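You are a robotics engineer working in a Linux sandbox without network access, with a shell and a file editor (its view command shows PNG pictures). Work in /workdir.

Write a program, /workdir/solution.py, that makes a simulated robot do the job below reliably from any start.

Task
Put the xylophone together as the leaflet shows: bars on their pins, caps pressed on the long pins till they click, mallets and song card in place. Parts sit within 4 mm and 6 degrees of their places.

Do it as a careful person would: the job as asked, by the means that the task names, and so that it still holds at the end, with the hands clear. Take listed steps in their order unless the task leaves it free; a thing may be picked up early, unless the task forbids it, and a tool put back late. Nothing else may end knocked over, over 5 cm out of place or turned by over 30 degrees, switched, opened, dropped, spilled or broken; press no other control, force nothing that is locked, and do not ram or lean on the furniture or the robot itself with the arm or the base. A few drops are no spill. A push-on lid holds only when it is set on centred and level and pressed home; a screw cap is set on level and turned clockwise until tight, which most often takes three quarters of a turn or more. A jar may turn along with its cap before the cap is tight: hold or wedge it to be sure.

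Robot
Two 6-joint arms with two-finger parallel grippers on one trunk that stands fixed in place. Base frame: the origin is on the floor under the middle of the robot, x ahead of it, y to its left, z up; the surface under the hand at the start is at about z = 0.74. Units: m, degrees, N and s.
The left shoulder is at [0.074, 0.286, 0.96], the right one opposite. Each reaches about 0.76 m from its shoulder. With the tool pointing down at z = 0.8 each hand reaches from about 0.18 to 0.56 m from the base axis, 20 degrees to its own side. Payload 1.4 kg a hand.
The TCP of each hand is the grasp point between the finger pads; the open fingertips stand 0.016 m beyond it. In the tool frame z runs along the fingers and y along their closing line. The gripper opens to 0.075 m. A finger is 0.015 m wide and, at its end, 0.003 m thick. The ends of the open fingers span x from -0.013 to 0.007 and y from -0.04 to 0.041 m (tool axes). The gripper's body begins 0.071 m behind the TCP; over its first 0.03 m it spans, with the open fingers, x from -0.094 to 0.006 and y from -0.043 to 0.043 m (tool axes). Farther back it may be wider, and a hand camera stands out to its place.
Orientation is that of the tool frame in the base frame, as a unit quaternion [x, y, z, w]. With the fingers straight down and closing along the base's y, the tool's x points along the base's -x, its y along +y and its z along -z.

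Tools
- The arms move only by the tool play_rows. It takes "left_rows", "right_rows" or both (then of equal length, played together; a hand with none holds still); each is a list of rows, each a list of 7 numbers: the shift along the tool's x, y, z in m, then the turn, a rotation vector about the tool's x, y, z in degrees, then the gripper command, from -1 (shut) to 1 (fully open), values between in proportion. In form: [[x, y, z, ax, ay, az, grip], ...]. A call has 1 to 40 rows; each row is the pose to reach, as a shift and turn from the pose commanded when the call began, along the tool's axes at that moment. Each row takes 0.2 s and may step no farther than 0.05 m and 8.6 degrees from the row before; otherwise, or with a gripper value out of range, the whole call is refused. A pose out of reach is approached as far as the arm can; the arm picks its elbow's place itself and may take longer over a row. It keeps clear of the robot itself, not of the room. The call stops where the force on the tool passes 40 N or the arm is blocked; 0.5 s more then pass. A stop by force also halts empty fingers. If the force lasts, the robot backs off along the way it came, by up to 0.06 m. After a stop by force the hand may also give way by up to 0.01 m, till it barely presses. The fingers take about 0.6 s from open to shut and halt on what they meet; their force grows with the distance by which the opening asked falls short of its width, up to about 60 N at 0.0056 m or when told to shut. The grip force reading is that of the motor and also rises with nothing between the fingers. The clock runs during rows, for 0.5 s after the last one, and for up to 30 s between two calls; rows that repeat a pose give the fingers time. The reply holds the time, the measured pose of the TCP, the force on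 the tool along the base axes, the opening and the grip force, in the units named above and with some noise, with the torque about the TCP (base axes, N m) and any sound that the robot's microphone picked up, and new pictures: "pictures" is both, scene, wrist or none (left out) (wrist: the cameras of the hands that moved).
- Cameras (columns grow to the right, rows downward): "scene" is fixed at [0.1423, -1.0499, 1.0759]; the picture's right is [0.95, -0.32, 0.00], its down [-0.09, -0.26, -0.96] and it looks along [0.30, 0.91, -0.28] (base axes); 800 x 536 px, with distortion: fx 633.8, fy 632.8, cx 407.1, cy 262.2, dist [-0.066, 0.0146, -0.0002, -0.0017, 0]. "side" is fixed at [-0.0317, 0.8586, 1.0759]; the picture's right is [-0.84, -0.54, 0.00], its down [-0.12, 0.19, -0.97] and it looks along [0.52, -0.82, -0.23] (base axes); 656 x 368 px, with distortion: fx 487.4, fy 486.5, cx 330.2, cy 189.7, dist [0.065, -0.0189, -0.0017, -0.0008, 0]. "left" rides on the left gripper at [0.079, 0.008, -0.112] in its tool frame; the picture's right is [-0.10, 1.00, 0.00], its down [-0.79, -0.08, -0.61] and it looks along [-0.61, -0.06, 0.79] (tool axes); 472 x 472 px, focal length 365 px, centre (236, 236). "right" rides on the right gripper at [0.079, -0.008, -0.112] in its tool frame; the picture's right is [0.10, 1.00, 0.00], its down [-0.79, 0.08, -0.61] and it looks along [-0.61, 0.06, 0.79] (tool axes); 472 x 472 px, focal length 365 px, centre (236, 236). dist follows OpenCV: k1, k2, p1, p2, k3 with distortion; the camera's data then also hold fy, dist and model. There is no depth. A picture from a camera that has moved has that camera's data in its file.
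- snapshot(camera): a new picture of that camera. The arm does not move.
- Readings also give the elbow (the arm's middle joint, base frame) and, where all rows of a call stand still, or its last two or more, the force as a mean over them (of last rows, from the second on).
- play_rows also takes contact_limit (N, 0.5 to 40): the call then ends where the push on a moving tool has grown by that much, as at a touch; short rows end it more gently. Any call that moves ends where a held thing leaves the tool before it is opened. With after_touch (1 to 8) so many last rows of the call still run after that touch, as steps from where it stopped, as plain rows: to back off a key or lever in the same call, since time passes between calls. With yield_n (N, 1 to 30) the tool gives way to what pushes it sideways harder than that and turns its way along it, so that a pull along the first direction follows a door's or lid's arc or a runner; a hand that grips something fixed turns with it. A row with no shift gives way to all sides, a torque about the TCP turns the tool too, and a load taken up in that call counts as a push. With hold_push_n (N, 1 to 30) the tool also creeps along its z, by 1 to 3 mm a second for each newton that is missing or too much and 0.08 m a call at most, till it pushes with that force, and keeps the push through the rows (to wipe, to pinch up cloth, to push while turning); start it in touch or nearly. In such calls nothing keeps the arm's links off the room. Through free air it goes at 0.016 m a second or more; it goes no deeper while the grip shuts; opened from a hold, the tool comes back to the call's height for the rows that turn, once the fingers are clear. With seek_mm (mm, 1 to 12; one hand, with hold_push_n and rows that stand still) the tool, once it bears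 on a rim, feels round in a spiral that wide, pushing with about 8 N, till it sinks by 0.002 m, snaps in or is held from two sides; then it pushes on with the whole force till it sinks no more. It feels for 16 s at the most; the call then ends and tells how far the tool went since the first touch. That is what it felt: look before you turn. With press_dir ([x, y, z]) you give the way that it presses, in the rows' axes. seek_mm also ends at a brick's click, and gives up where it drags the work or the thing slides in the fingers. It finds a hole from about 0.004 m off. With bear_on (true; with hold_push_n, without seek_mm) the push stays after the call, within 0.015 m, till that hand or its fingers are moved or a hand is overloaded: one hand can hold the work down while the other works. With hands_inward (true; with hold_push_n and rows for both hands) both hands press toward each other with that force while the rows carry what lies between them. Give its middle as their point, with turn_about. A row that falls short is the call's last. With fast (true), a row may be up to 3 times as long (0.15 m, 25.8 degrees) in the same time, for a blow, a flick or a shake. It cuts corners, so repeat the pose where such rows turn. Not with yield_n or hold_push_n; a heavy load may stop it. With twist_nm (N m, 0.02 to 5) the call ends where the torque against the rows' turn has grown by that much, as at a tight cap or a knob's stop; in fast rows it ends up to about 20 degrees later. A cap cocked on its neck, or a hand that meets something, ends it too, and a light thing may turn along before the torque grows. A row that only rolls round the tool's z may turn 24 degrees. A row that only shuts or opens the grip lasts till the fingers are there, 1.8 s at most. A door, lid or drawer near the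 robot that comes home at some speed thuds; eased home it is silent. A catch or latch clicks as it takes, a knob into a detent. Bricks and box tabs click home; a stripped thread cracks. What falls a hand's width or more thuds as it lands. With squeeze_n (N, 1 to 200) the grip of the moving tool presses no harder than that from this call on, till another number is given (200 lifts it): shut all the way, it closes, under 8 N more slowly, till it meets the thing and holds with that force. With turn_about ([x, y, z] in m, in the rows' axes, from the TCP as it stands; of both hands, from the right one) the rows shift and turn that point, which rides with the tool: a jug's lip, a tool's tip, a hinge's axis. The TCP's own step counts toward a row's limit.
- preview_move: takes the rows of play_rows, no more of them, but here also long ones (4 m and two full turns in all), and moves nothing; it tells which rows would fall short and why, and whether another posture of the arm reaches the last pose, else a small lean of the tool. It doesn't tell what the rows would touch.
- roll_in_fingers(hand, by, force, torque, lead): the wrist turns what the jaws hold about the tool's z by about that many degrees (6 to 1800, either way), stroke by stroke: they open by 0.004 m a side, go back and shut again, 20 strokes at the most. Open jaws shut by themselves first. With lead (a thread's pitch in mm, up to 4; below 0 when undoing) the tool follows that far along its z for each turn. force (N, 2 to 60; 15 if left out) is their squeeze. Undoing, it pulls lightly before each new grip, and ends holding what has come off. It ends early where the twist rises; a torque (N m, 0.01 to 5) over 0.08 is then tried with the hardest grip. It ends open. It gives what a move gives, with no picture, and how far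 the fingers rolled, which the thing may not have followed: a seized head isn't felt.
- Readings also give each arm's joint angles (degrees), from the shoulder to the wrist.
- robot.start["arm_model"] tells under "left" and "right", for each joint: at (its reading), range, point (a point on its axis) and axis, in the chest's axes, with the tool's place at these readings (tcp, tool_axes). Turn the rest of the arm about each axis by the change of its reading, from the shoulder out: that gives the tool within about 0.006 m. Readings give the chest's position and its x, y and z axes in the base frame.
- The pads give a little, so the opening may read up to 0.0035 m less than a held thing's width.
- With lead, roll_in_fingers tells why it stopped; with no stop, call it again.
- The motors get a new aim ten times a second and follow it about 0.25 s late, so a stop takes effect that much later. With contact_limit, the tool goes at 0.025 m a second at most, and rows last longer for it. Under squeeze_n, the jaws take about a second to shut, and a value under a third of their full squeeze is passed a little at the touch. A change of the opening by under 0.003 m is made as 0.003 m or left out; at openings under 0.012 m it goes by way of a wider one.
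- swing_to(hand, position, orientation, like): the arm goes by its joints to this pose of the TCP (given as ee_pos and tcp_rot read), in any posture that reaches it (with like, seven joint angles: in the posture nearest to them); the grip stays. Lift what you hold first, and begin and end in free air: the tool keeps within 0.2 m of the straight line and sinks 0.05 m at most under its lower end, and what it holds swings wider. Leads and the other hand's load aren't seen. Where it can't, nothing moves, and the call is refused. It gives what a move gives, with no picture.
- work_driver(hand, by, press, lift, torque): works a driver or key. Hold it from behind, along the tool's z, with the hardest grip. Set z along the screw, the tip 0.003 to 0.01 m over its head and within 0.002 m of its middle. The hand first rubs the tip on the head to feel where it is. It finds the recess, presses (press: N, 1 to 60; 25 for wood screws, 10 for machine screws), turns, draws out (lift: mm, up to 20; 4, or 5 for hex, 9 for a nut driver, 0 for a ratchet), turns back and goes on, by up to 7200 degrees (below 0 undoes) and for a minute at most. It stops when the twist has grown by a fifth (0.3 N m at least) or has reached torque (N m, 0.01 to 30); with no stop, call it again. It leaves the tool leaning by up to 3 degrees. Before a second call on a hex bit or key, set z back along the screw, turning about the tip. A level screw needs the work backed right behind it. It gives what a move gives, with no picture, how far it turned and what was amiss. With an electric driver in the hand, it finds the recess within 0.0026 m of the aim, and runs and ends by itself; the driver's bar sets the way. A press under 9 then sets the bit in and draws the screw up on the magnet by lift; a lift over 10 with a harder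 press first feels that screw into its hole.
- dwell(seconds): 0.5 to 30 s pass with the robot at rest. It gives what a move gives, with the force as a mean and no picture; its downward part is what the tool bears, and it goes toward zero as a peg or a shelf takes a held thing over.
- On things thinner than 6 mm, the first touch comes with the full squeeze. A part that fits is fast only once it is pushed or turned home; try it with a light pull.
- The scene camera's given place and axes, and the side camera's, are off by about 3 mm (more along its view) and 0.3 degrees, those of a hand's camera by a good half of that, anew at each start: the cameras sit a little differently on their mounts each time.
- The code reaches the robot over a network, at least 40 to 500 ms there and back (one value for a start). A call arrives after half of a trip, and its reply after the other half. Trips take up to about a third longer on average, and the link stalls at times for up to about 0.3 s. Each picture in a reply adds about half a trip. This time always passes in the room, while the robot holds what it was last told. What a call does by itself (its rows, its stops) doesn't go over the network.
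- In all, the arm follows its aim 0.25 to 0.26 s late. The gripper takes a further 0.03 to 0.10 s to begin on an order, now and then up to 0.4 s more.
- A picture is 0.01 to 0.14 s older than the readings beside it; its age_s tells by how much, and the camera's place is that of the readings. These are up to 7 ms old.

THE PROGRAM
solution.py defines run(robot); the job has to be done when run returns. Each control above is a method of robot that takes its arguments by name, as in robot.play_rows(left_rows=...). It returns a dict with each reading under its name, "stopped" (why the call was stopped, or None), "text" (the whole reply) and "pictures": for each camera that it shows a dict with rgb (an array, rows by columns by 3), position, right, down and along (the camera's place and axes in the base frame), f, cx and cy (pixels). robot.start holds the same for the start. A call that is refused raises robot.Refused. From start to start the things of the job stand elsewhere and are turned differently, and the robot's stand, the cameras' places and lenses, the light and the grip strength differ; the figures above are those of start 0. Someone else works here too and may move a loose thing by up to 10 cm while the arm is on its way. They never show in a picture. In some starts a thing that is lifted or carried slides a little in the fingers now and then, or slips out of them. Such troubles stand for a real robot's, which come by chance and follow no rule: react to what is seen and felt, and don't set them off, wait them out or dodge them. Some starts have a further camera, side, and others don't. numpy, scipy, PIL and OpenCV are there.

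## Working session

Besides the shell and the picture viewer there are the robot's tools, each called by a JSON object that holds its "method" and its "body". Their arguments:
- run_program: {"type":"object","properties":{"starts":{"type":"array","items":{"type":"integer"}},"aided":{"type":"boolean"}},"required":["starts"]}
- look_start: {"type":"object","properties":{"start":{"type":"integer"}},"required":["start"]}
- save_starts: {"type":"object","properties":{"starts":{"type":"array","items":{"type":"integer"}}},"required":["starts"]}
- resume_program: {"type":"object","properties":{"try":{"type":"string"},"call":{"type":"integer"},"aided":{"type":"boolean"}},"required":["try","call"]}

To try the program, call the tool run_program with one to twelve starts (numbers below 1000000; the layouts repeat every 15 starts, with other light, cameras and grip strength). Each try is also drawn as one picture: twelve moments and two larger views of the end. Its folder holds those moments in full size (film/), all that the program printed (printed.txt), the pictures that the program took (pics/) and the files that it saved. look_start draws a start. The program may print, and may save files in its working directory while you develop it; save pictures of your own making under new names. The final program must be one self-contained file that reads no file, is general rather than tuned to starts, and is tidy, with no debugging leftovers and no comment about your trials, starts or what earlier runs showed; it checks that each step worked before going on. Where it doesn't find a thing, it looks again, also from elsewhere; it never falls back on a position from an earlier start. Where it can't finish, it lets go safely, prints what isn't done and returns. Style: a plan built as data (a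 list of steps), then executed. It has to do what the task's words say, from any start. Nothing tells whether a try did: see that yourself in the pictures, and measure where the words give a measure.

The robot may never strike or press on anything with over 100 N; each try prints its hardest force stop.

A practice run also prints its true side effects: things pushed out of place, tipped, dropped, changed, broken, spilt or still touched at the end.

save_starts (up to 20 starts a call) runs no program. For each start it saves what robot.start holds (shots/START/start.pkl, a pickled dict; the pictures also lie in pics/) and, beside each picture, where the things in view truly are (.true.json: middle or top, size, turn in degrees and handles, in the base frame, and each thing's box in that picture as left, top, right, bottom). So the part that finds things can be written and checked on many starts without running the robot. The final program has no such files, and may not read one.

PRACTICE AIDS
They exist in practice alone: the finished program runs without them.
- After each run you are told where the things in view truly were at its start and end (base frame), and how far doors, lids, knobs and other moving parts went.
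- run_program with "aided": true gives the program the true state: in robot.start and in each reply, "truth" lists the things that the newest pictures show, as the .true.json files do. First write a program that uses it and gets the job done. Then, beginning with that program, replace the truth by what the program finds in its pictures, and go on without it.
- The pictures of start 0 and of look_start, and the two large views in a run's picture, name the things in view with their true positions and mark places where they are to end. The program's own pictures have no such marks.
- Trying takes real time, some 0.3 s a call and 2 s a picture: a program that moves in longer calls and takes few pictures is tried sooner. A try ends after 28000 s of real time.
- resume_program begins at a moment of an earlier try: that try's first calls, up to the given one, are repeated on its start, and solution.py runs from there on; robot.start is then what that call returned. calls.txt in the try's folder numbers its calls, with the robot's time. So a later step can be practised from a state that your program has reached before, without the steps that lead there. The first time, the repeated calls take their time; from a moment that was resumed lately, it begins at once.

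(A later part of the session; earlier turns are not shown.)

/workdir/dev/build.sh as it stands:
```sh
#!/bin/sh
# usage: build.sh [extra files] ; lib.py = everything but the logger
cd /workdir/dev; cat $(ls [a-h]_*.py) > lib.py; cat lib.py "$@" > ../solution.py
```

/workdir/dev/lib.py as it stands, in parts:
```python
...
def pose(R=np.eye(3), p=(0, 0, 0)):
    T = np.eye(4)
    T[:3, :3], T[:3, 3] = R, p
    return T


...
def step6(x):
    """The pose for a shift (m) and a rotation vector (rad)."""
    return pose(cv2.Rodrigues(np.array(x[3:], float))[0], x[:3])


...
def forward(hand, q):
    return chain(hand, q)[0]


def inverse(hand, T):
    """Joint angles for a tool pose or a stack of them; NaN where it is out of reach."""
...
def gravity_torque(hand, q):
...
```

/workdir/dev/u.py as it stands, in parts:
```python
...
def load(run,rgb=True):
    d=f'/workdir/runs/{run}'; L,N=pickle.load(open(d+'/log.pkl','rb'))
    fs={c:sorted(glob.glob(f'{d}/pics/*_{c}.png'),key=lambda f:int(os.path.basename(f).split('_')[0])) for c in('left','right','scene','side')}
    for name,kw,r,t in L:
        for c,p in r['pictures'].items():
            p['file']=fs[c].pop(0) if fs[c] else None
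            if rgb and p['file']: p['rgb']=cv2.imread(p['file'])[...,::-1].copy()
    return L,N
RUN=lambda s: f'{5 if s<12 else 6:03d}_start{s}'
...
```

View /workdir/tmp/a.png

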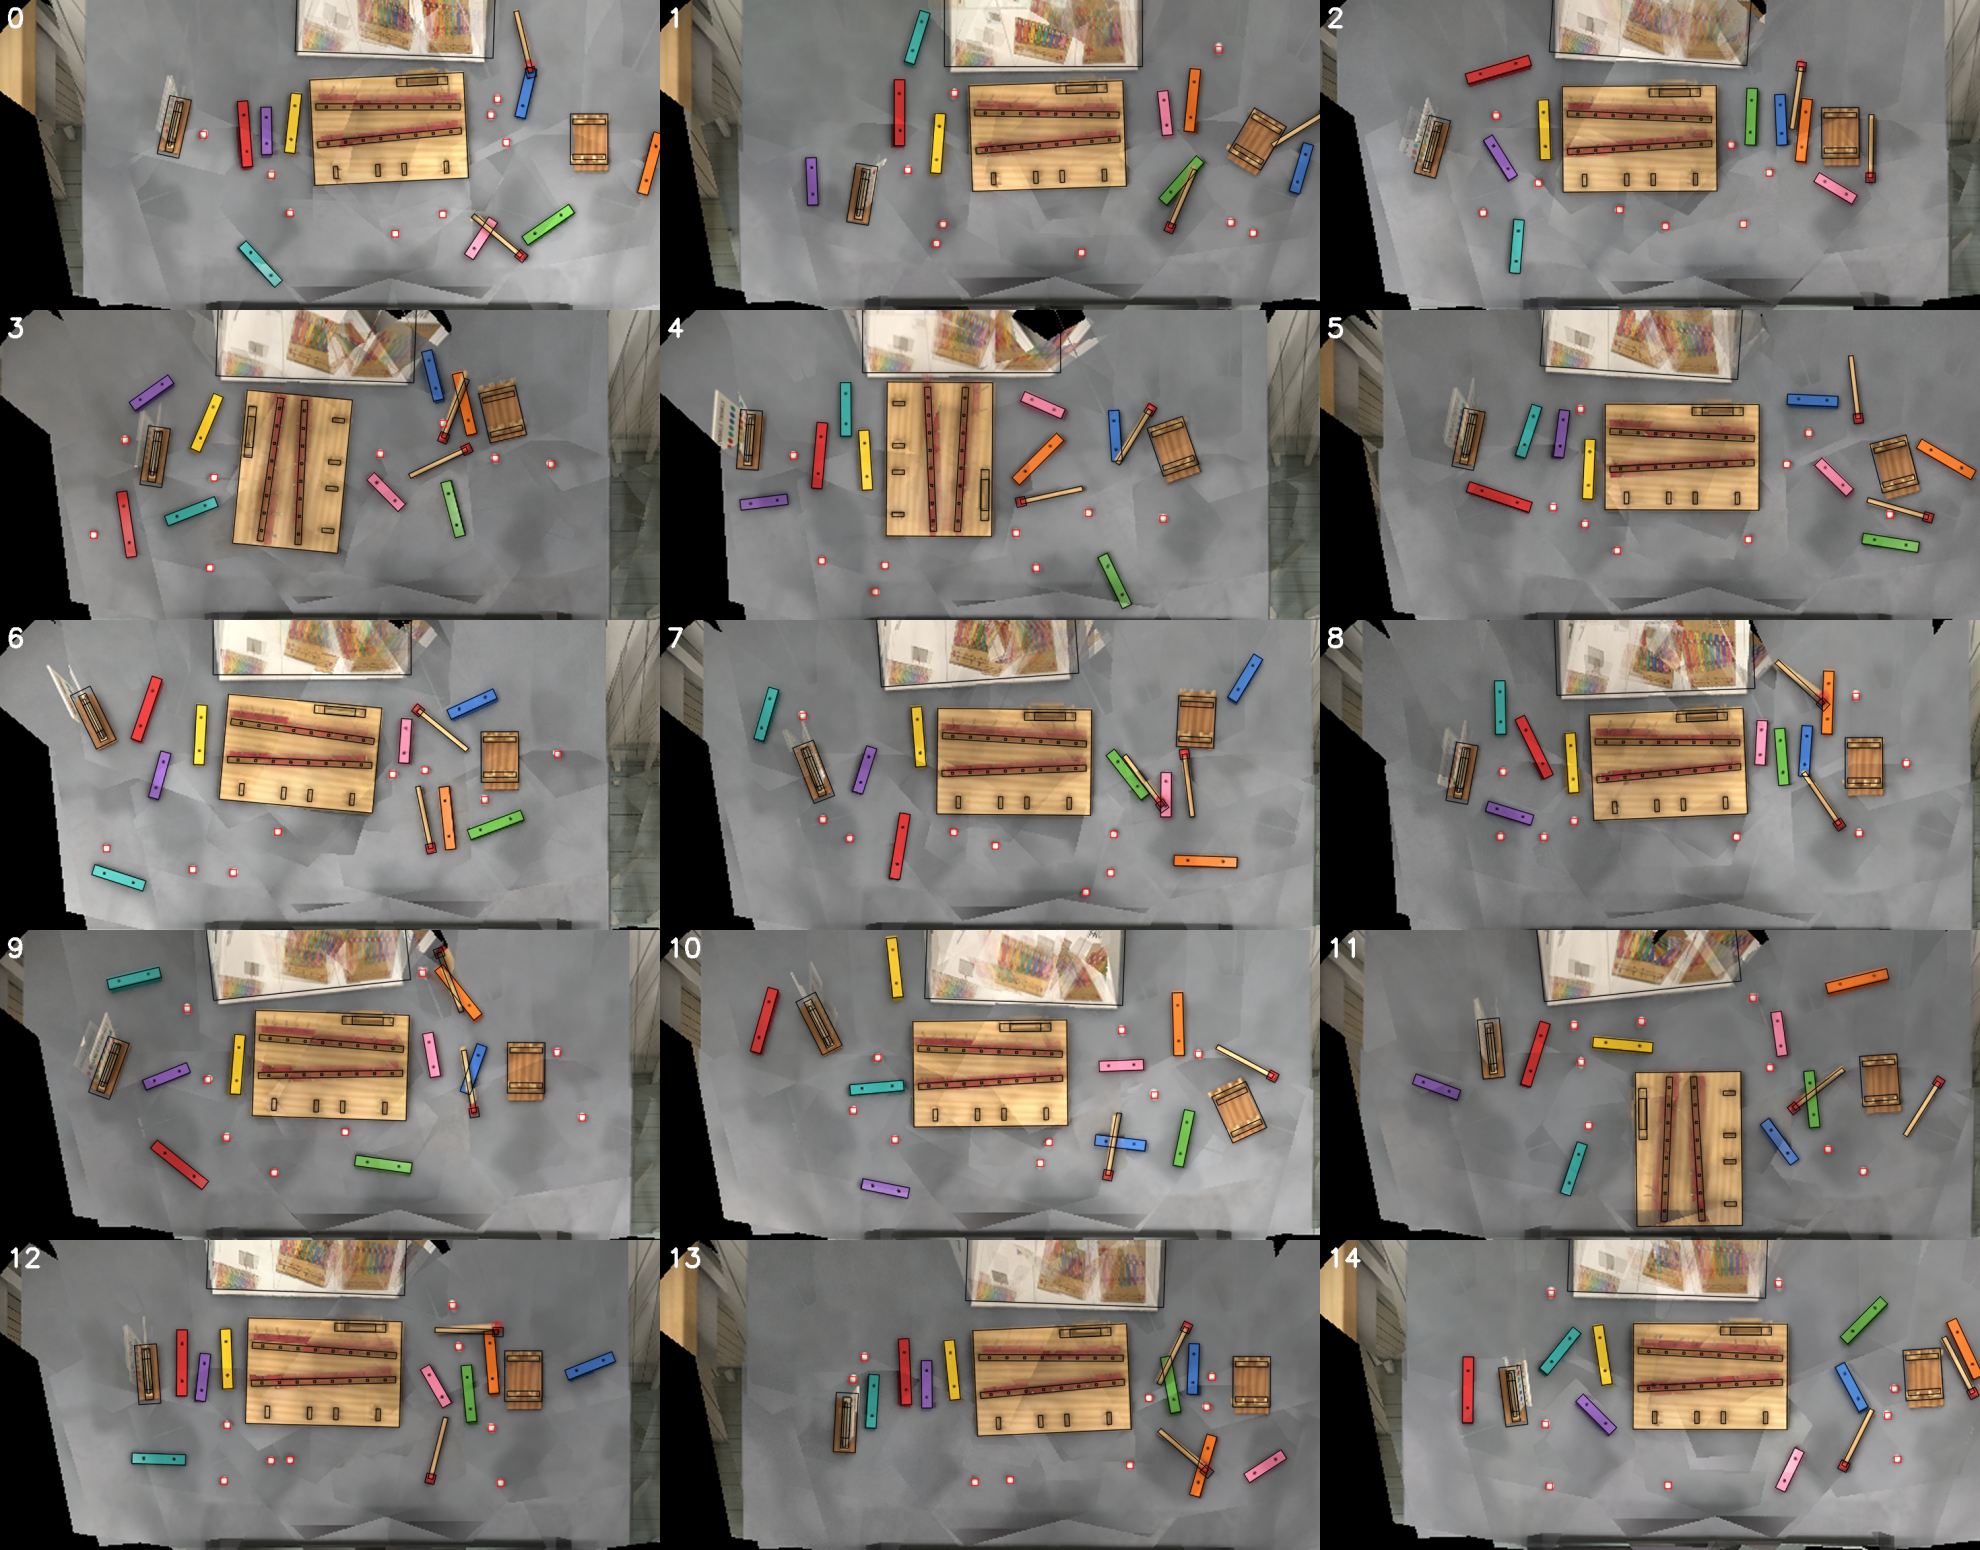

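```bash
cd /workdir
cat > tmp/t3.py <<'E'
import sys; sys.path.insert(0,'/workdir/dev')
from u import *; from lib import *
X=[]
for s in range(15):
    L,N=load(RUN(s),False); cmd={}
    for n,k,r,t in L[1:]:
        if n=='swing_to': cmd[k['hand']]=pose(Rot.from_quat(k['orientation']).as_matrix(),k['position']); continue
        h='left' if 'left_rows' in k else 'right'; row=np.array(k[h+'_rows'][-1]); a0=inverse(h,cmd[h]); cmd[h]=cmd[h]@step6(np.r_[row[:3],np.radians(row[3:6])]); a=inverse(h,cmd[h])
        q=inverse(h,pose(forward(h,np.delete(r[h+'_joint angles'],2))[:3,:3],r[h+'_ee_pos']))
        X.append(np.r_[s*2+(h=='right'),a-q,(a-a0)/(len(k[h+'_rows'])-2),gravity_torque(h,a)])
X=np.array(X)
for j in range(6):
    e,v,t=X[:,1+j],X[:,7+j],X[:,13+j]; ok=abs(v)>.5; s=np.sign(v)
    A=np.c_[np.ones(len(e)),t,s,s*abs(t),v][ok]; c=np.linalg.lstsq(A,e[ok],rcond=None)[0]; r=e[ok]-A@c; g=X[ok,0]
    per=np.array([np.linalg.lstsq(np.c_[np.ones((g==i).sum()),s[ok][g==i]],r[g==i],rcond=None)[0] for i in range(30)])
    r2=r-per[g.astype(int),0]-per[g.astype(int),1]*s[ok]
    print(j,'bias,bias/Nm,dead,dead/Nm,per speed',c.round(3),'rms',r.std().round(2),'per-arm sd',per.std(0).round(2),'after',r2.std().round(2),'tau',t.mean().round(1))
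E
python3 tmp/t3.py
```

```text
0 bias,bias/Nm,dead,dead/Nm,per speed [-0.027 -0.     0.357  0.    -0.048] rms 0.2 per-arm sd [0.04 0.07] after 0.18 tau 0.0
1 bias,bias/Nm,dead,dead/Nm,per speed [-0.025 -0.015  0.343  0.099 -0.008] rms 0.29 per-arm sd [0.08 0.06] after 0.27 tau 8.6
2 bias,bias/Nm,dead,dead/Nm,per speed [-1.157  0.19   1.479 -0.121  0.022] rms 0.48 per-arm sd [0.11 0.1 ] after 0.45 tau 5.3
3 bias,bias/Nm,dead,dead/Nm,per speed [-0.051 -0.028  0.669  0.124  0.034] rms 0.31 per-arm sd [0.09 0.11] after 0.28 tau 0.2
4 bias,bias/Nm,dead,dead/Nm,per speed [ 0.008 -0.508  0.589  0.704  0.034] rms 0.13 per-arm sd [0.03 0.06] after 0.11 tau -0.0
5 bias,bias/Nm,dead,dead/Nm,per speed [ 0.012 -1.775  0.549 -1.457  0.028] rms 0.19 per-arm sd [0.03 0.07] after 0.18 tau 0.0
```

```bash
cd /workdir && ls -la . dev tmp runs | head -150 && cat dev/build.sh && cat dev/a_base.py
```

```text
.:
total 84
drwxr-xr-x  8 agent agent  4096 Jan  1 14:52 .
drwxr-xr-x 22 root  root   4096 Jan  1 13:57 ..
drwxr-xr-x  2 agent agent  4096 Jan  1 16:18 dev
drwxr-xr-x  2 agent agent  4096 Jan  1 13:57 pics
drwxr-xr-x 23 agent agent  4096 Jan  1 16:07 runs
drwxr-xr-x 17 agent agent  4096 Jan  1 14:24 shots
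-rw-r--r--  1 agent agent 41893 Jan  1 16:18 solution.py
drwxr-xr-x  3 agent agent  4096 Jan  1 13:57 start0
drwxr-xr-x  2 agent agent  4096 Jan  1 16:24 tmp

dev:
total 148
drwxr-xr-x 2 agent agent  4096 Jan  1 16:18 .
drwxr-xr-x 8 agent agent  4096 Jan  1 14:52 ..
-rw-r--r-- 1 agent agent  5582 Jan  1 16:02 a_base.py
-rw-r--r-- 1 agent agent  6811 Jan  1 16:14 b_things.py
-rwxr-xr-x 1 agent agent   160 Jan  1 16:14 build.sh
-rw-r--r-- 1 agent agent 20922 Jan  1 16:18 c_vision.py
-rw-r--r-- 1 agent agent  8578 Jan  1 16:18 d_scene.py
-rw-r--r-- 1 agent agent  1818 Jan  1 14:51 exp1.py
-rw-r--r-- 1 agent agent  2342 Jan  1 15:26 exp2.py
-rw-r--r-- 1 agent agent  2375 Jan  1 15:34 exp3.py
-rw-r--r-- 1 agent agent  2679 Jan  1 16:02 exp4.py
-rw-r--r-- 1 agent agent  1643 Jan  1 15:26 expc.py
-rw-r--r-- 1 agent agent  5868 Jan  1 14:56 fit0.py
-rw-r--r-- 1 agent agent  2672 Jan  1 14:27 kin.py
-rw-r--r-- 1 agent agent 41893 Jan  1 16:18 lib.py
-rw-r--r-- 1 agent agent  3355 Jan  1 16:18 u.py
-rw-r--r-- 1 agent agent   719 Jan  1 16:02 z_log.py

runs:
total 92
drwxr-xr-x 23 agent agent 4096 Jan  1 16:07 .
drwxr-xr-x  8 agent agent 4096 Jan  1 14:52 ..
drwxr-xr-x  4 agent agent 4096 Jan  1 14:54 002_start14
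drwxr-xr-x  4 agent agent 4096 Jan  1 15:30 003_start14
drwxr-xr-x  4 agent agent 4096 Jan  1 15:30 003_start9
drwxr-xr-x  4 agent agent 4096 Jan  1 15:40 004_start14
drwxr-xr-x  4 agent agent 4096 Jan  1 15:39 004_start5
drwxr-xr-x  4 agent agent 4096 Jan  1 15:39 004_start7
drwxr-xr-x  4 agent agent 4096 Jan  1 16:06 005_start0
drwxr-xr-x  4 agent agent 4096 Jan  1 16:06 005_start1
drwxr-xr-x  4 agent agent 4096 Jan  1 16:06 005_start10
drwxr-xr-x  4 agent agent 4096 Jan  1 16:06 005_start11
drwxr-xr-x  4 agent agent 4096 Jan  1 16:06 005_start2
drwxr-xr-x  4 agent agent 4096 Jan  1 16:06 005_start3
drwxr-xr-x  4 agent agent 4096 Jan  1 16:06 005_start4
drwxr-xr-x  4 agent agent 4096 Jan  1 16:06 005_start5
drwxr-xr-x  4 agent agent 4096 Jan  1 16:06 005_start6
drwxr-xr-x  4 agent agent 4096 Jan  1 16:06 005_start7
drwxr-xr-x  4 agent agent 4096 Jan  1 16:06 005_start8
drwxr-xr-x  4 agent agent 4096 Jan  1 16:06 005_start9
drwxr-xr-x  4 agent agent 4096 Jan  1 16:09 006_start12
drwxr-xr-x  4 agent agent 4096 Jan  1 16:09 006_start13
drwxr-xr-x  4 agent agent 4096 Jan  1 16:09 006_start14

tmp:
total 66960
drwxr-xr-x 2 agent agent     4096 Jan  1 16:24 .
drwxr-xr-x 8 agent agent     4096 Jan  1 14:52 ..
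-rw-r--r-- 1 agent agent      256 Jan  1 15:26 M_left.npy
-rw-r--r-- 1 agent agent      256 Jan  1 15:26 M_right.npy
-rw-r--r-- 1 agent agent  4027807 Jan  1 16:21 a.png
-rw-r--r-- 1 agent agent  2632143 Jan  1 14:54 b.png
-rw-r--r-- 1 agent agent     2009 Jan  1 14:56 ba.py
-rw-r--r-- 1 agent agent     1557 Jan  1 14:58 ba2.py
-rw-r--r-- 1 agent agent     3380 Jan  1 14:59 ba3.py
-rw-r--r-- 1 agent agent   818133 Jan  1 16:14 c0.pkl
-rw-r--r-- 1 agent agent   767421 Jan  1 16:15 c1.pkl
-rw-r--r-- 1 agent agent   762892 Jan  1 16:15 c10.pkl
-rw-r--r-- 1 agent agent   811658 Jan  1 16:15 c11.pkl
-rw-r--r-- 1 agent agent   801639 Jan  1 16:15 c12.pkl
-rw-r--r-- 1 agent agent   810767 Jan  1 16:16 c13.pkl
-rw-r--r-- 1 agent agent   767087 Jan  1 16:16 c14.pkl
-rw-r--r-- 1 agent agent   773560 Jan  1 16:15 c2.pkl
-rw-r--r-- 1 agent agent   759232 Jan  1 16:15 c3.pkl
-rw-r--r-- 1 agent agent   830599 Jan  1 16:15 c4.pkl
-rw-r--r-- 1 agent agent   793999 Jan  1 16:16 c5.pkl
-rw-r--r-- 1 agent agent   743545 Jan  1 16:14 c6.pkl
-rw-r--r-- 1 agent agent   831667 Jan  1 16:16 c7.pkl
-rw-r--r-- 1 agent agent   893601 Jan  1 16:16 c8.pkl
-rw-r--r-- 1 agent agent   843056 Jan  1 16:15 c9.pkl
-rw-r--r-- 1 agent agent 30060132 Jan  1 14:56 cal1.pkl
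-rw-r--r-- 1 agent agent     7625 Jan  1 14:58 cal2.pkl
-rw-r--r-- 1 agent agent    22050 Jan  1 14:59 cal3.pkl
-rw-r--r-- 1 agent agent     2133 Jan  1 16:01 cov.py
-rw-r--r-- 1 agent agent     2018 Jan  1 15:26 em.py
-rw-r--r-- 1 agent agent      920 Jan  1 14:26 kin0.py
-rw-r--r-- 1 agent agent  2747981 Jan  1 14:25 m0.png
-rw-r--r-- 1 agent agent  2568140 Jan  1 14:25 m1.png
-rw-r--r-- 1 agent agent  2565486 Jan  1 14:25 m2.png
-rw-r--r-- 1 agent agent  1934082 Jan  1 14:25 m3.png
-rw-r--r-- 1 agent agent     2242 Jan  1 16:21 o1.txt
-rw-r--r-- 1 agent agent     1968 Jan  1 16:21 o2.txt
-rw-r--r-- 1 agent agent     4882 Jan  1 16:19 sc0.pkl
-rw-r--r-- 1 agent agent     4882 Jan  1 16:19 sc1.pkl
-rw-r--r-- 1 agent agent     4882 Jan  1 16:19 sc10.pkl
-rw-r--r-- 1 agent agent     4882 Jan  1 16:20 sc11.pkl
-rw-r--r-- 1 agent agent     4882 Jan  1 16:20 sc12.pkl
-rw-r--r-- 1 agent agent     4882 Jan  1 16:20 sc13.pkl
-rw-r--r-- 1 agent agent     4882 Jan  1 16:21 sc14.pkl
-rw-r--r-- 1 agent agent     4882 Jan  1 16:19 sc2.pkl
-rw-r--r-- 1 agent agent     4882 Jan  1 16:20 sc3.pkl
-rw-r--r-- 1 agent agent     4882 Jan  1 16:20 sc4.pkl
-rw-r--r-- 1 agent agent     4882 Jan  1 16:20 sc5.pkl
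-rw-r--r-- 1 agent agent     4882 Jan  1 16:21 sc6.pkl
-rw-r--r-- 1 agent agent     4882 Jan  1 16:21 sc7.pkl
-rw-r--r-- 1 agent agent     4882 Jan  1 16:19 sc8.pkl
-rw-r--r-- 1 agent agent     4882 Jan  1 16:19 sc9.pkl
-rw-r--r-- 1 agent agent     1737 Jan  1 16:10 t.py
-rw-r--r-- 1 agent agent     1470 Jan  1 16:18 t1.py
-rw-r--r-- 1 agent agent     3816 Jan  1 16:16 t2.py
-rw-r--r-- 1 agent agent     1211 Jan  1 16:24 t3.py
-rw-r--r-- 1 agent agent   645438 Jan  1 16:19 top0.png
-rw-r--r-- 1 agent agent   627359 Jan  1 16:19 top1.png
-rw-r--r-- 1 agent agent   639269 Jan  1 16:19 top10.png
-rw-r--r-- 1 agent agent   645660 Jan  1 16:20 top11.png
-rw-r--r-- 1 agent agent   616912 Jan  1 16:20 top12.png
-rw-r--r-- 1 agent agent   646159 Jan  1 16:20 top13.png
-rw-r--r-- 1 agent agent   621196 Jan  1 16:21 top14.png
-rw-r--r-- 1 agent agent   667818 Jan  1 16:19 top2.png
-rw-r--r-- 1 agent agent   671755 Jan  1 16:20 top3.png
-rw-r--r-- 1 agent agent   643815 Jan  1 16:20 top4.png
-rw-r--r-- 1 agent agent   653339 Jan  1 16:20 top5.png
-rw-r--r-- 1 agent agent   693917 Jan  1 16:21 top6.png
-rw-r--r-- 1 agent agent   653135 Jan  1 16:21 top7.png
-rw-r--r-- 1 agent agent   660062 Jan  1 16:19 top8.png
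-rw-r--r-- 1 agent agent   635276 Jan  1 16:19 top9.png
#!/bin/sh
# usage: build.sh [extra files] ; lib.py = everything but the logger
cd /workdir/dev; cat $(ls [a-h]_*.py) > lib.py; cat lib.py "$@" > ../solution.py
"""Puts the toy xylophone together: bars, caps, mallets and song card, in the leaflet's order."""
import cv2
import numpy as np
from scipy.spatial.transform import Rotation as Rot

# ----------------------------------------------------------------------------- geometry

UP = np.array([0.0, 0.0, 1.0])
TABLE = 0.74


def rx(deg):
    c, s = np.cos(np.radians(deg)), np.sin(np.radians(deg))
    return np.array([[1, 0, 0], [0, c, -s], [0, s, c]])


def ry(deg):
    c, s = np.cos(np.radians(deg)), np.sin(np.radians(deg))
    return np.array([[c, 0, s], [0, 1, 0], [-s, 0, c]])


def rz(deg):
    c, s = np.cos(np.radians(deg)), np.sin(np.radians(deg))
    return np.array([[c, -s, 0], [s, c, 0], [0, 0, 1]])


def pose(R=np.eye(3), p=(0, 0, 0)):
    T = np.eye(4)
    T[:3, :3], T[:3, 3] = R, p
    return T


def flat(x, y, yaw=0.0, z=TABLE):
    return pose(rz(yaw), (x, y, z))


def inv(T):
    return pose(T[:3, :3].T, -T[:3, :3].T @ T[:3, 3])


def apply(T, P):
    return np.asarray(P, float) @ T[:3, :3].T + T[:3, 3]


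def shifted(T, d):
    return pose(T[:3, :3], T[:3, 3] + d)


def step6(x):
    """The pose for a shift (m) and a rotation vector (rad)."""
    return pose(cv2.Rodrigues(np.array(x[3:], float))[0], x[:3])


def rotvec(R):
    return Rot.from_matrix(R).as_rotvec()


def vector6(T):
    return np.r_[T[:3, 3], rotvec(T[:3, :3])]


def skew(v):
    return np.array([[0, -v[2], v[1]], [v[2], 0, -v[0]], [-v[1], v[0], 0]])


def adjoint(T):
    A = np.zeros((6, 6))
    A[:3, :3] = A[3:, 3:] = T[:3, :3]
    A[:3, 3:] = skew(T[:3, 3]) @ T[:3, :3]
    return A


def yaw_of(T):
    return np.degrees(np.arctan2(T[1, 0], T[0, 0]))


def wrap(deg, period=360.0):
    return (deg + period / 2) % period - period / 2


def norm(v):
    return np.linalg.norm(v, axis=-1)


def unit(v):
    return v / (np.linalg.norm(v, axis=-1, keepdims=True) + 1e-12)


def tool_rot(heading, tilt, lean=0.0):
    """Fingers down, the camera behind them; tilt leans the fingers toward the heading."""
    return rz(heading) @ ry(-tilt) @ rx(lean) @ np.diag([-1.0, 1.0, -1.0])


# ----------------------------------------------------------------------------- the arms' kinematics

SIDE = {"left": 1.0, "right": -1.0}
PAN_AXIS = {hand: np.array([0.06, 0.3 * s, 0.96]) for hand, s in SIDE.items()}
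L_SHOULDER, L_UPPER, L_FORE, L_RISE, L_WRIST, L_HAND, L_OFF = 0.02, 0.264, 0.245, 0.06, 0.074, 0.1664, 0.044
LIMITS = np.array([[-148, 173], [-88, 118], [2, 175], [-88, 88], [2, 178], [-118, 118]], float)
STIFFNESS = np.array([80.0, 80.0, 80.0, 10.0, 10.0, 10.0])
TOOL_AXES = np.array([[0, 0, 1.0], [0, 1, 0], [-1, 0, 0]])
MOUNT = {"left": pose(Rot.from_quat([-0.2173, -0.2395, 0.701, 0.6357]).as_matrix(), (0.079, 0.0076, -0.1124)),
         "right": pose(Rot.from_quat([-0.2395, -0.2173, 0.6357, 0.701]).as_matrix(), (0.079, -0.0076, -0.1124))}


def chain(hand, q):
    """The tool's pose, and a point on each joint's axis with that axis."""
    s, p = SIDE[hand], PAN_AXIS[hand]
    R = rz(-s * q[0])
    points, axes = [p], [-s * UP]
    for link, angle in (((L_SHOULDER, 0, 0), q[1]), ((0, 0, L_UPPER), q[2] - 90), ((L_FORE, 0, L_RISE), q[3])):
        p = p + R @ link
        points.append(p)
        axes.append(R[:, 1])
        R = R @ ry(angle)
    p = p + L_WRIST * R[:, 0]
    axes.append(s * R[:, 2])
    R = R @ rz(s * (q[4] - 90))
    axes.append(-s * R[:, 0])
    R = R @ rx(-s * q[5])
    return pose(R @ TOOL_AXES, p + R @ (L_HAND, 0, -L_OFF)), np.array(points + [p, p]), np.array(axes)


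def forward(hand, q):
    return chain(hand, q)[0]


def inverse(hand, T):
    """Joint angles for a tool pose or a stack of them; NaN where it is out of reach."""
    s, R = SIDE[hand], T[..., :3, :3]
    w = T[..., :3, 3] - L_OFF * R[..., 0] - L_HAND * R[..., 2] - PAN_AXIS[hand]
    pan = np.arctan2(w[..., 1], w[..., 0])
    out = np.cos(pan)[..., None] * R[..., 0, :] + np.sin(pan)[..., None] * R[..., 1, :]
    across = np.cos(pan)[..., None] * R[..., 1, :] - np.sin(pan)[..., None] * R[..., 0, :]
    pitch = np.arctan2(-R[..., 2, 2], out[..., 2])
    yaw = np.arcsin(np.clip(across[..., 2], -1, 1))
    normal = np.sin(pitch)[..., None] * out + np.cos(pitch)[..., None] * R[..., 2, :]
    roll = np.arctan2(normal[..., 1], -normal[..., 0])
    r = np.hypot(w[..., 0], w[..., 1]) - L_SHOULDER - L_WRIST * np.cos(pitch)
    h = w[..., 2] + L_WRIST * np.sin(pitch)
    fore = np.hypot(L_FORE, L_RISE)
    c = (r * r + h * h - L_UPPER ** 2 - fore ** 2) / (2 * L_UPPER * fore)
    bend = np.arccos(np.where(np.abs(c) <= 1, c, np.nan))
    shoulder = np.arctan2(r, h) - np.arctan2(fore * np.sin(bend), L_UPPER + fore * np.cos(bend))
    elbow = bend + np.arctan2(L_RISE, L_FORE)
    return np.degrees(np.stack([-s * pan, shoulder, elbow, pitch - shoulder - elbow + np.pi / 2,
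                                s * yaw + np.pi / 2, -s * roll], -1))


def margin(q):
    """Degrees to the nearest joint limit."""
    return np.nan_to_num(np.minimum(q - LIMITS[:, 0], LIMITS[:, 1] - q).min(-1), nan=-999.0)


def jacobian(hand, q):
    T, points, axes = chain(hand, q)
    return np.r_[np.cross(axes, T[:3, 3] - points).T, axes.T]


def gravity_torque(hand, q):
    T, p, axes = chain(hand, q)
    masses = np.array([0, 1.5, 1.0, 0.45, 0.4, 0.7])
    centres = np.array([p[0], (p[1] + p[2]) / 2, (p[2] + p[3]) / 2, (p[3] + p[4]) / 2, p[4],
                        apply(T, (-0.035, 0, -0.1))])
    moments = np.cumsum((masses[:, None] * centres)[::-1], 0)[::-1] - np.cumsum(masses[::-1])[::-1, None] * p
    return -9.81 * (moments[:, 1] * axes[:, 0] - moments[:, 0] * axes[:, 1])
```

```bash
cd /workdir && cat dev/b_things.py
```

```text
# ----------------------------------------------------------------------------- the things and their shapes

COLOURS = ["red", "orange", "yellow", "green", "teal", "blue", "purple", "pink"]
BAR_WIDTH, BAR_HEIGHT = 0.024, 0.011
CAP_RADIUS, CAP_HEIGHT = 0.0075, 0.014
BALL_RADIUS, HANDLE_RADIUS, HANDLE_END = 0.0105, 0.0055, -0.1435
CARD_HALF = np.array([0.05, 0.002, 0.035])
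FELT_TOP, SHORT_PIN_TOP, LONG_PIN_TOP = 0.033, 0.0438, 0.0522
BARS_V, CRADLES_U, CRADLES_V, CRADLE_FLOOR = 0.015, (-0.126, -0.03, 0.03, 0.126), -0.093, 0.019
SLOT = np.array([0.0805, 0.104, 0.010])


def bar_length(i):
    return 0.150 - 0.007 * i


def pin_place(i, long):
    """Where pin i stands on the frame. The frame's x runs from the red bar to the pink one."""
    return np.array([-0.14 + 0.04 * i, BARS_V + (0.28 if long else -0.28) * bar_length(i),
                     LONG_PIN_TOP if long else SHORT_PIN_TOP])


class Box:
    def __init__(self, centre, half, yaw=0.0):
        self.T, self.half = pose(rz(yaw), centre), np.array(half, float)
        self.corners = apply(self.T, self.half * [(x, y, z) for x in (-1, 1) for y in (-1, 1) for z in (-1, 1)])

    def distance(self, points):
        """Signed distance of points, which are given in the axes of the box's thing."""
        d = np.abs((points - self.T[:3, 3]) @ self.T[:3, :3]) - self.half
        return norm(np.maximum(d, 0)) + np.minimum(d.max(-1), 0)


class BoxOutline:
    """Points on a box's edges. Called with an eye, it gives those on the outline, their run and their outward way."""

    def __init__(self, material, box, spacing=0.003):
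        self.material, rows = material, []
        R = box.T[:3, :3].T
        for a in range(3):
            n = max(2, int(2 * box.half[a] / spacing))
            for t in (np.arange(n) * 2 + 1) / n - 1:
                for b in (-R[a - 1], R[a - 1]):
                    for c in (-R[a - 2], R[a - 2]):
                        point = box.T[:3, 3] + t * box.half[a] * R[a] + b * box.half[a - 1] + c * box.half[a - 2]
                        rows.append((point, R[a], b, c))
        self.rows = np.array(rows)

    def __call__(self, eye):
        point, run, b, c = self.rows.transpose(1, 0, 2)
        on = ((eye - point) * b).sum(1) * ((eye - point) * c).sum(1) < 0
        return point[on], run[on], (b + c)[on]


class LoopOutline:
    """The rim of a level face, from its corners in counter-clockwise order."""

    def __init__(self, material, corners, spacing=0.003):
        self.material, rows = material, []
        for a, b in zip(corners, np.roll(corners, -1, 0)):
            n = max(1, int(norm(b - a) / spacing))
            rows += [(a + (b - a) * (k + 0.5) / n, unit(b - a), np.cross(unit(b - a), UP)) for k in range(n)]
        self.rows = np.array(rows).transpose(1, 0, 2)

    def __call__(self, eye):
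        return self.rows


class BallOutline:
    def __init__(self, material, radius):
        self.material, self.radius = material, radius

    def __call__(self, eye):
        a = unit(np.cross(eye, (0.6, 0.8, 0.01)))
        b = np.cross(unit(eye), a)
        turn = np.linspace(0, 2 * np.pi, 24, endpoint=False)[:, None]
        out = np.cos(turn) * a + np.sin(turn) * b
        return self.radius * out, np.cross(unit(eye), out), out


class RodOutline:
    """Both sides and the far end of a rod along x."""

    def __init__(self, material, radius, start, end):
        self.material, self.radius, self.end = material, radius, end
        self.axis = np.outer(np.linspace(start, end + 0.004, 28), (1, 0, 0))

    def __call__(self, eye):
        x = np.array([1.0, 0, 0])
        side = unit(np.cross(eye, x))
        rim = np.cross(x, side) * np.sign(eye[0] - self.end) * self.radius + self.end * x
        n = len(self.axis)
        return (np.r_[self.axis + self.radius * side, self.axis - self.radius * side,
                      rim + np.outer((-0.001, 0, 0.001), side)],
                np.array([x] * 2 * n + [side] * 3), np.array([side] * n + [-side] * n + [-x] * 3))


def ring(radius, z, n=24):
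    turn = np.linspace(0, 2 * np.pi, n, endpoint=False)
    return np.c_[radius * np.cos(turn), radius * np.sin(turn), np.full(n, z)]


class Thing:
    """Something on the table. T is its pose; boxes bound it; outlines are what a camera can follow."""

    def __init__(self, name, kind, boxes, outlines, index=0):
        self.name, self.kind, self.boxes, self.outlines, self.index = name, kind, boxes, outlines, index
        self.T = None
        self.seat = None


def make_bar(i):
    box = Box((0, 0, BAR_HEIGHT / 2), (bar_length(i) / 2, BAR_WIDTH / 2, BAR_HEIGHT / 2))
    return Thing(COLOURS[i] + " bar", "bar", [box], [BoxOutline(COLOURS[i], box)], i)


def make_cap(i):
    box = Box((0, 0, CAP_HEIGHT / 2), (CAP_RADIUS, CAP_RADIUS, CAP_HEIGHT / 2))
    return Thing(f"cap {i + 1}", "cap", [box], [LoopOutline("white", ring(CAP_RADIUS, CAP_HEIGHT))], i)


def make_mallet(i):
    boxes = [Box((0, 0, 0), [BALL_RADIUS] * 3),
             Box((HANDLE_END / 2, 0, 0), (-HANDLE_END / 2, HANDLE_RADIUS, HANDLE_RADIUS))]
    outlines = [BallOutline("red", BALL_RADIUS), RodOutline("wood", HANDLE_RADIUS, -0.022, HANDLE_END)]
    return Thing(f"mallet {i + 1}", "mallet", boxes, outlines, i)


def make_card():
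    box = Box((0, 0, CARD_HALF[2]), CARD_HALF)
    return Thing("song card", "card", [box], [BoxOutline("white", box)])


def slot_boxes(x, y, z):
    return [Box((x, y, z + 0.007), (0.035, 0.009, 0.007)), Box((x, y, z + 0.0045), (0.058, 0.009, 0.0045))]


def make_frame():
    board = Box((0, 0, 0.005), (0.175, 0.12, 0.005))
    boxes, outlines = [board] + slot_boxes(*SLOT), [BoxOutline("warm", board, 0.006)]
    for s in (-1, 1):
        rail = Box((0, BARS_V + s * 0.0352, 0.0215), (0.164, 0.007, 0.0115), -s * 2.805)
        boxes.append(rail)
        outlines.append(LoopOutline("felt", rail.corners[[1, 5, 7, 3]], 0.004))
        boxes += [Box(p * (1, 1, 0.5), (0.0025, 0.0025, p[2] / 2 + 0.002))
                  for p in (pin_place(i, s > 0) for i in range(8))]
    boxes += [Box((u, CRADLES_V, 0.019), (0.005, 0.0135, 0.010)) for u in CRADLES_U]
    return Thing("frame", "frame", boxes, outlines)


def make_stand():
    base = Box((0, 0, 0.003), (0.0675, 0.025, 0.003))
    return Thing("card stand", "fixture", [base] + slot_boxes(0, 0, 0.006), [BoxOutline("warm", base)])


def make_rack():
    base = Box((0, 0, 0.003), (0.0575, 0.0425, 0.003))
    posts = [Box((x, 0, 0.013), (0.006, 0.037, 0.013)) for x in (-0.04, 0.04)]
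    return Thing("mallet rack", "fixture", [base] + posts, [BoxOutline("warm", base)])


def make_leaflet():
    """It leans back from its foot, along its x."""
    boxes = [Box((0.1 + 0.025 * k, 0, 0.045 * k + 0.0225), (0.1, 0.225, 0.0225)) for k in range(6)]
    return Thing("leaflet", "fixture", boxes, [])
```

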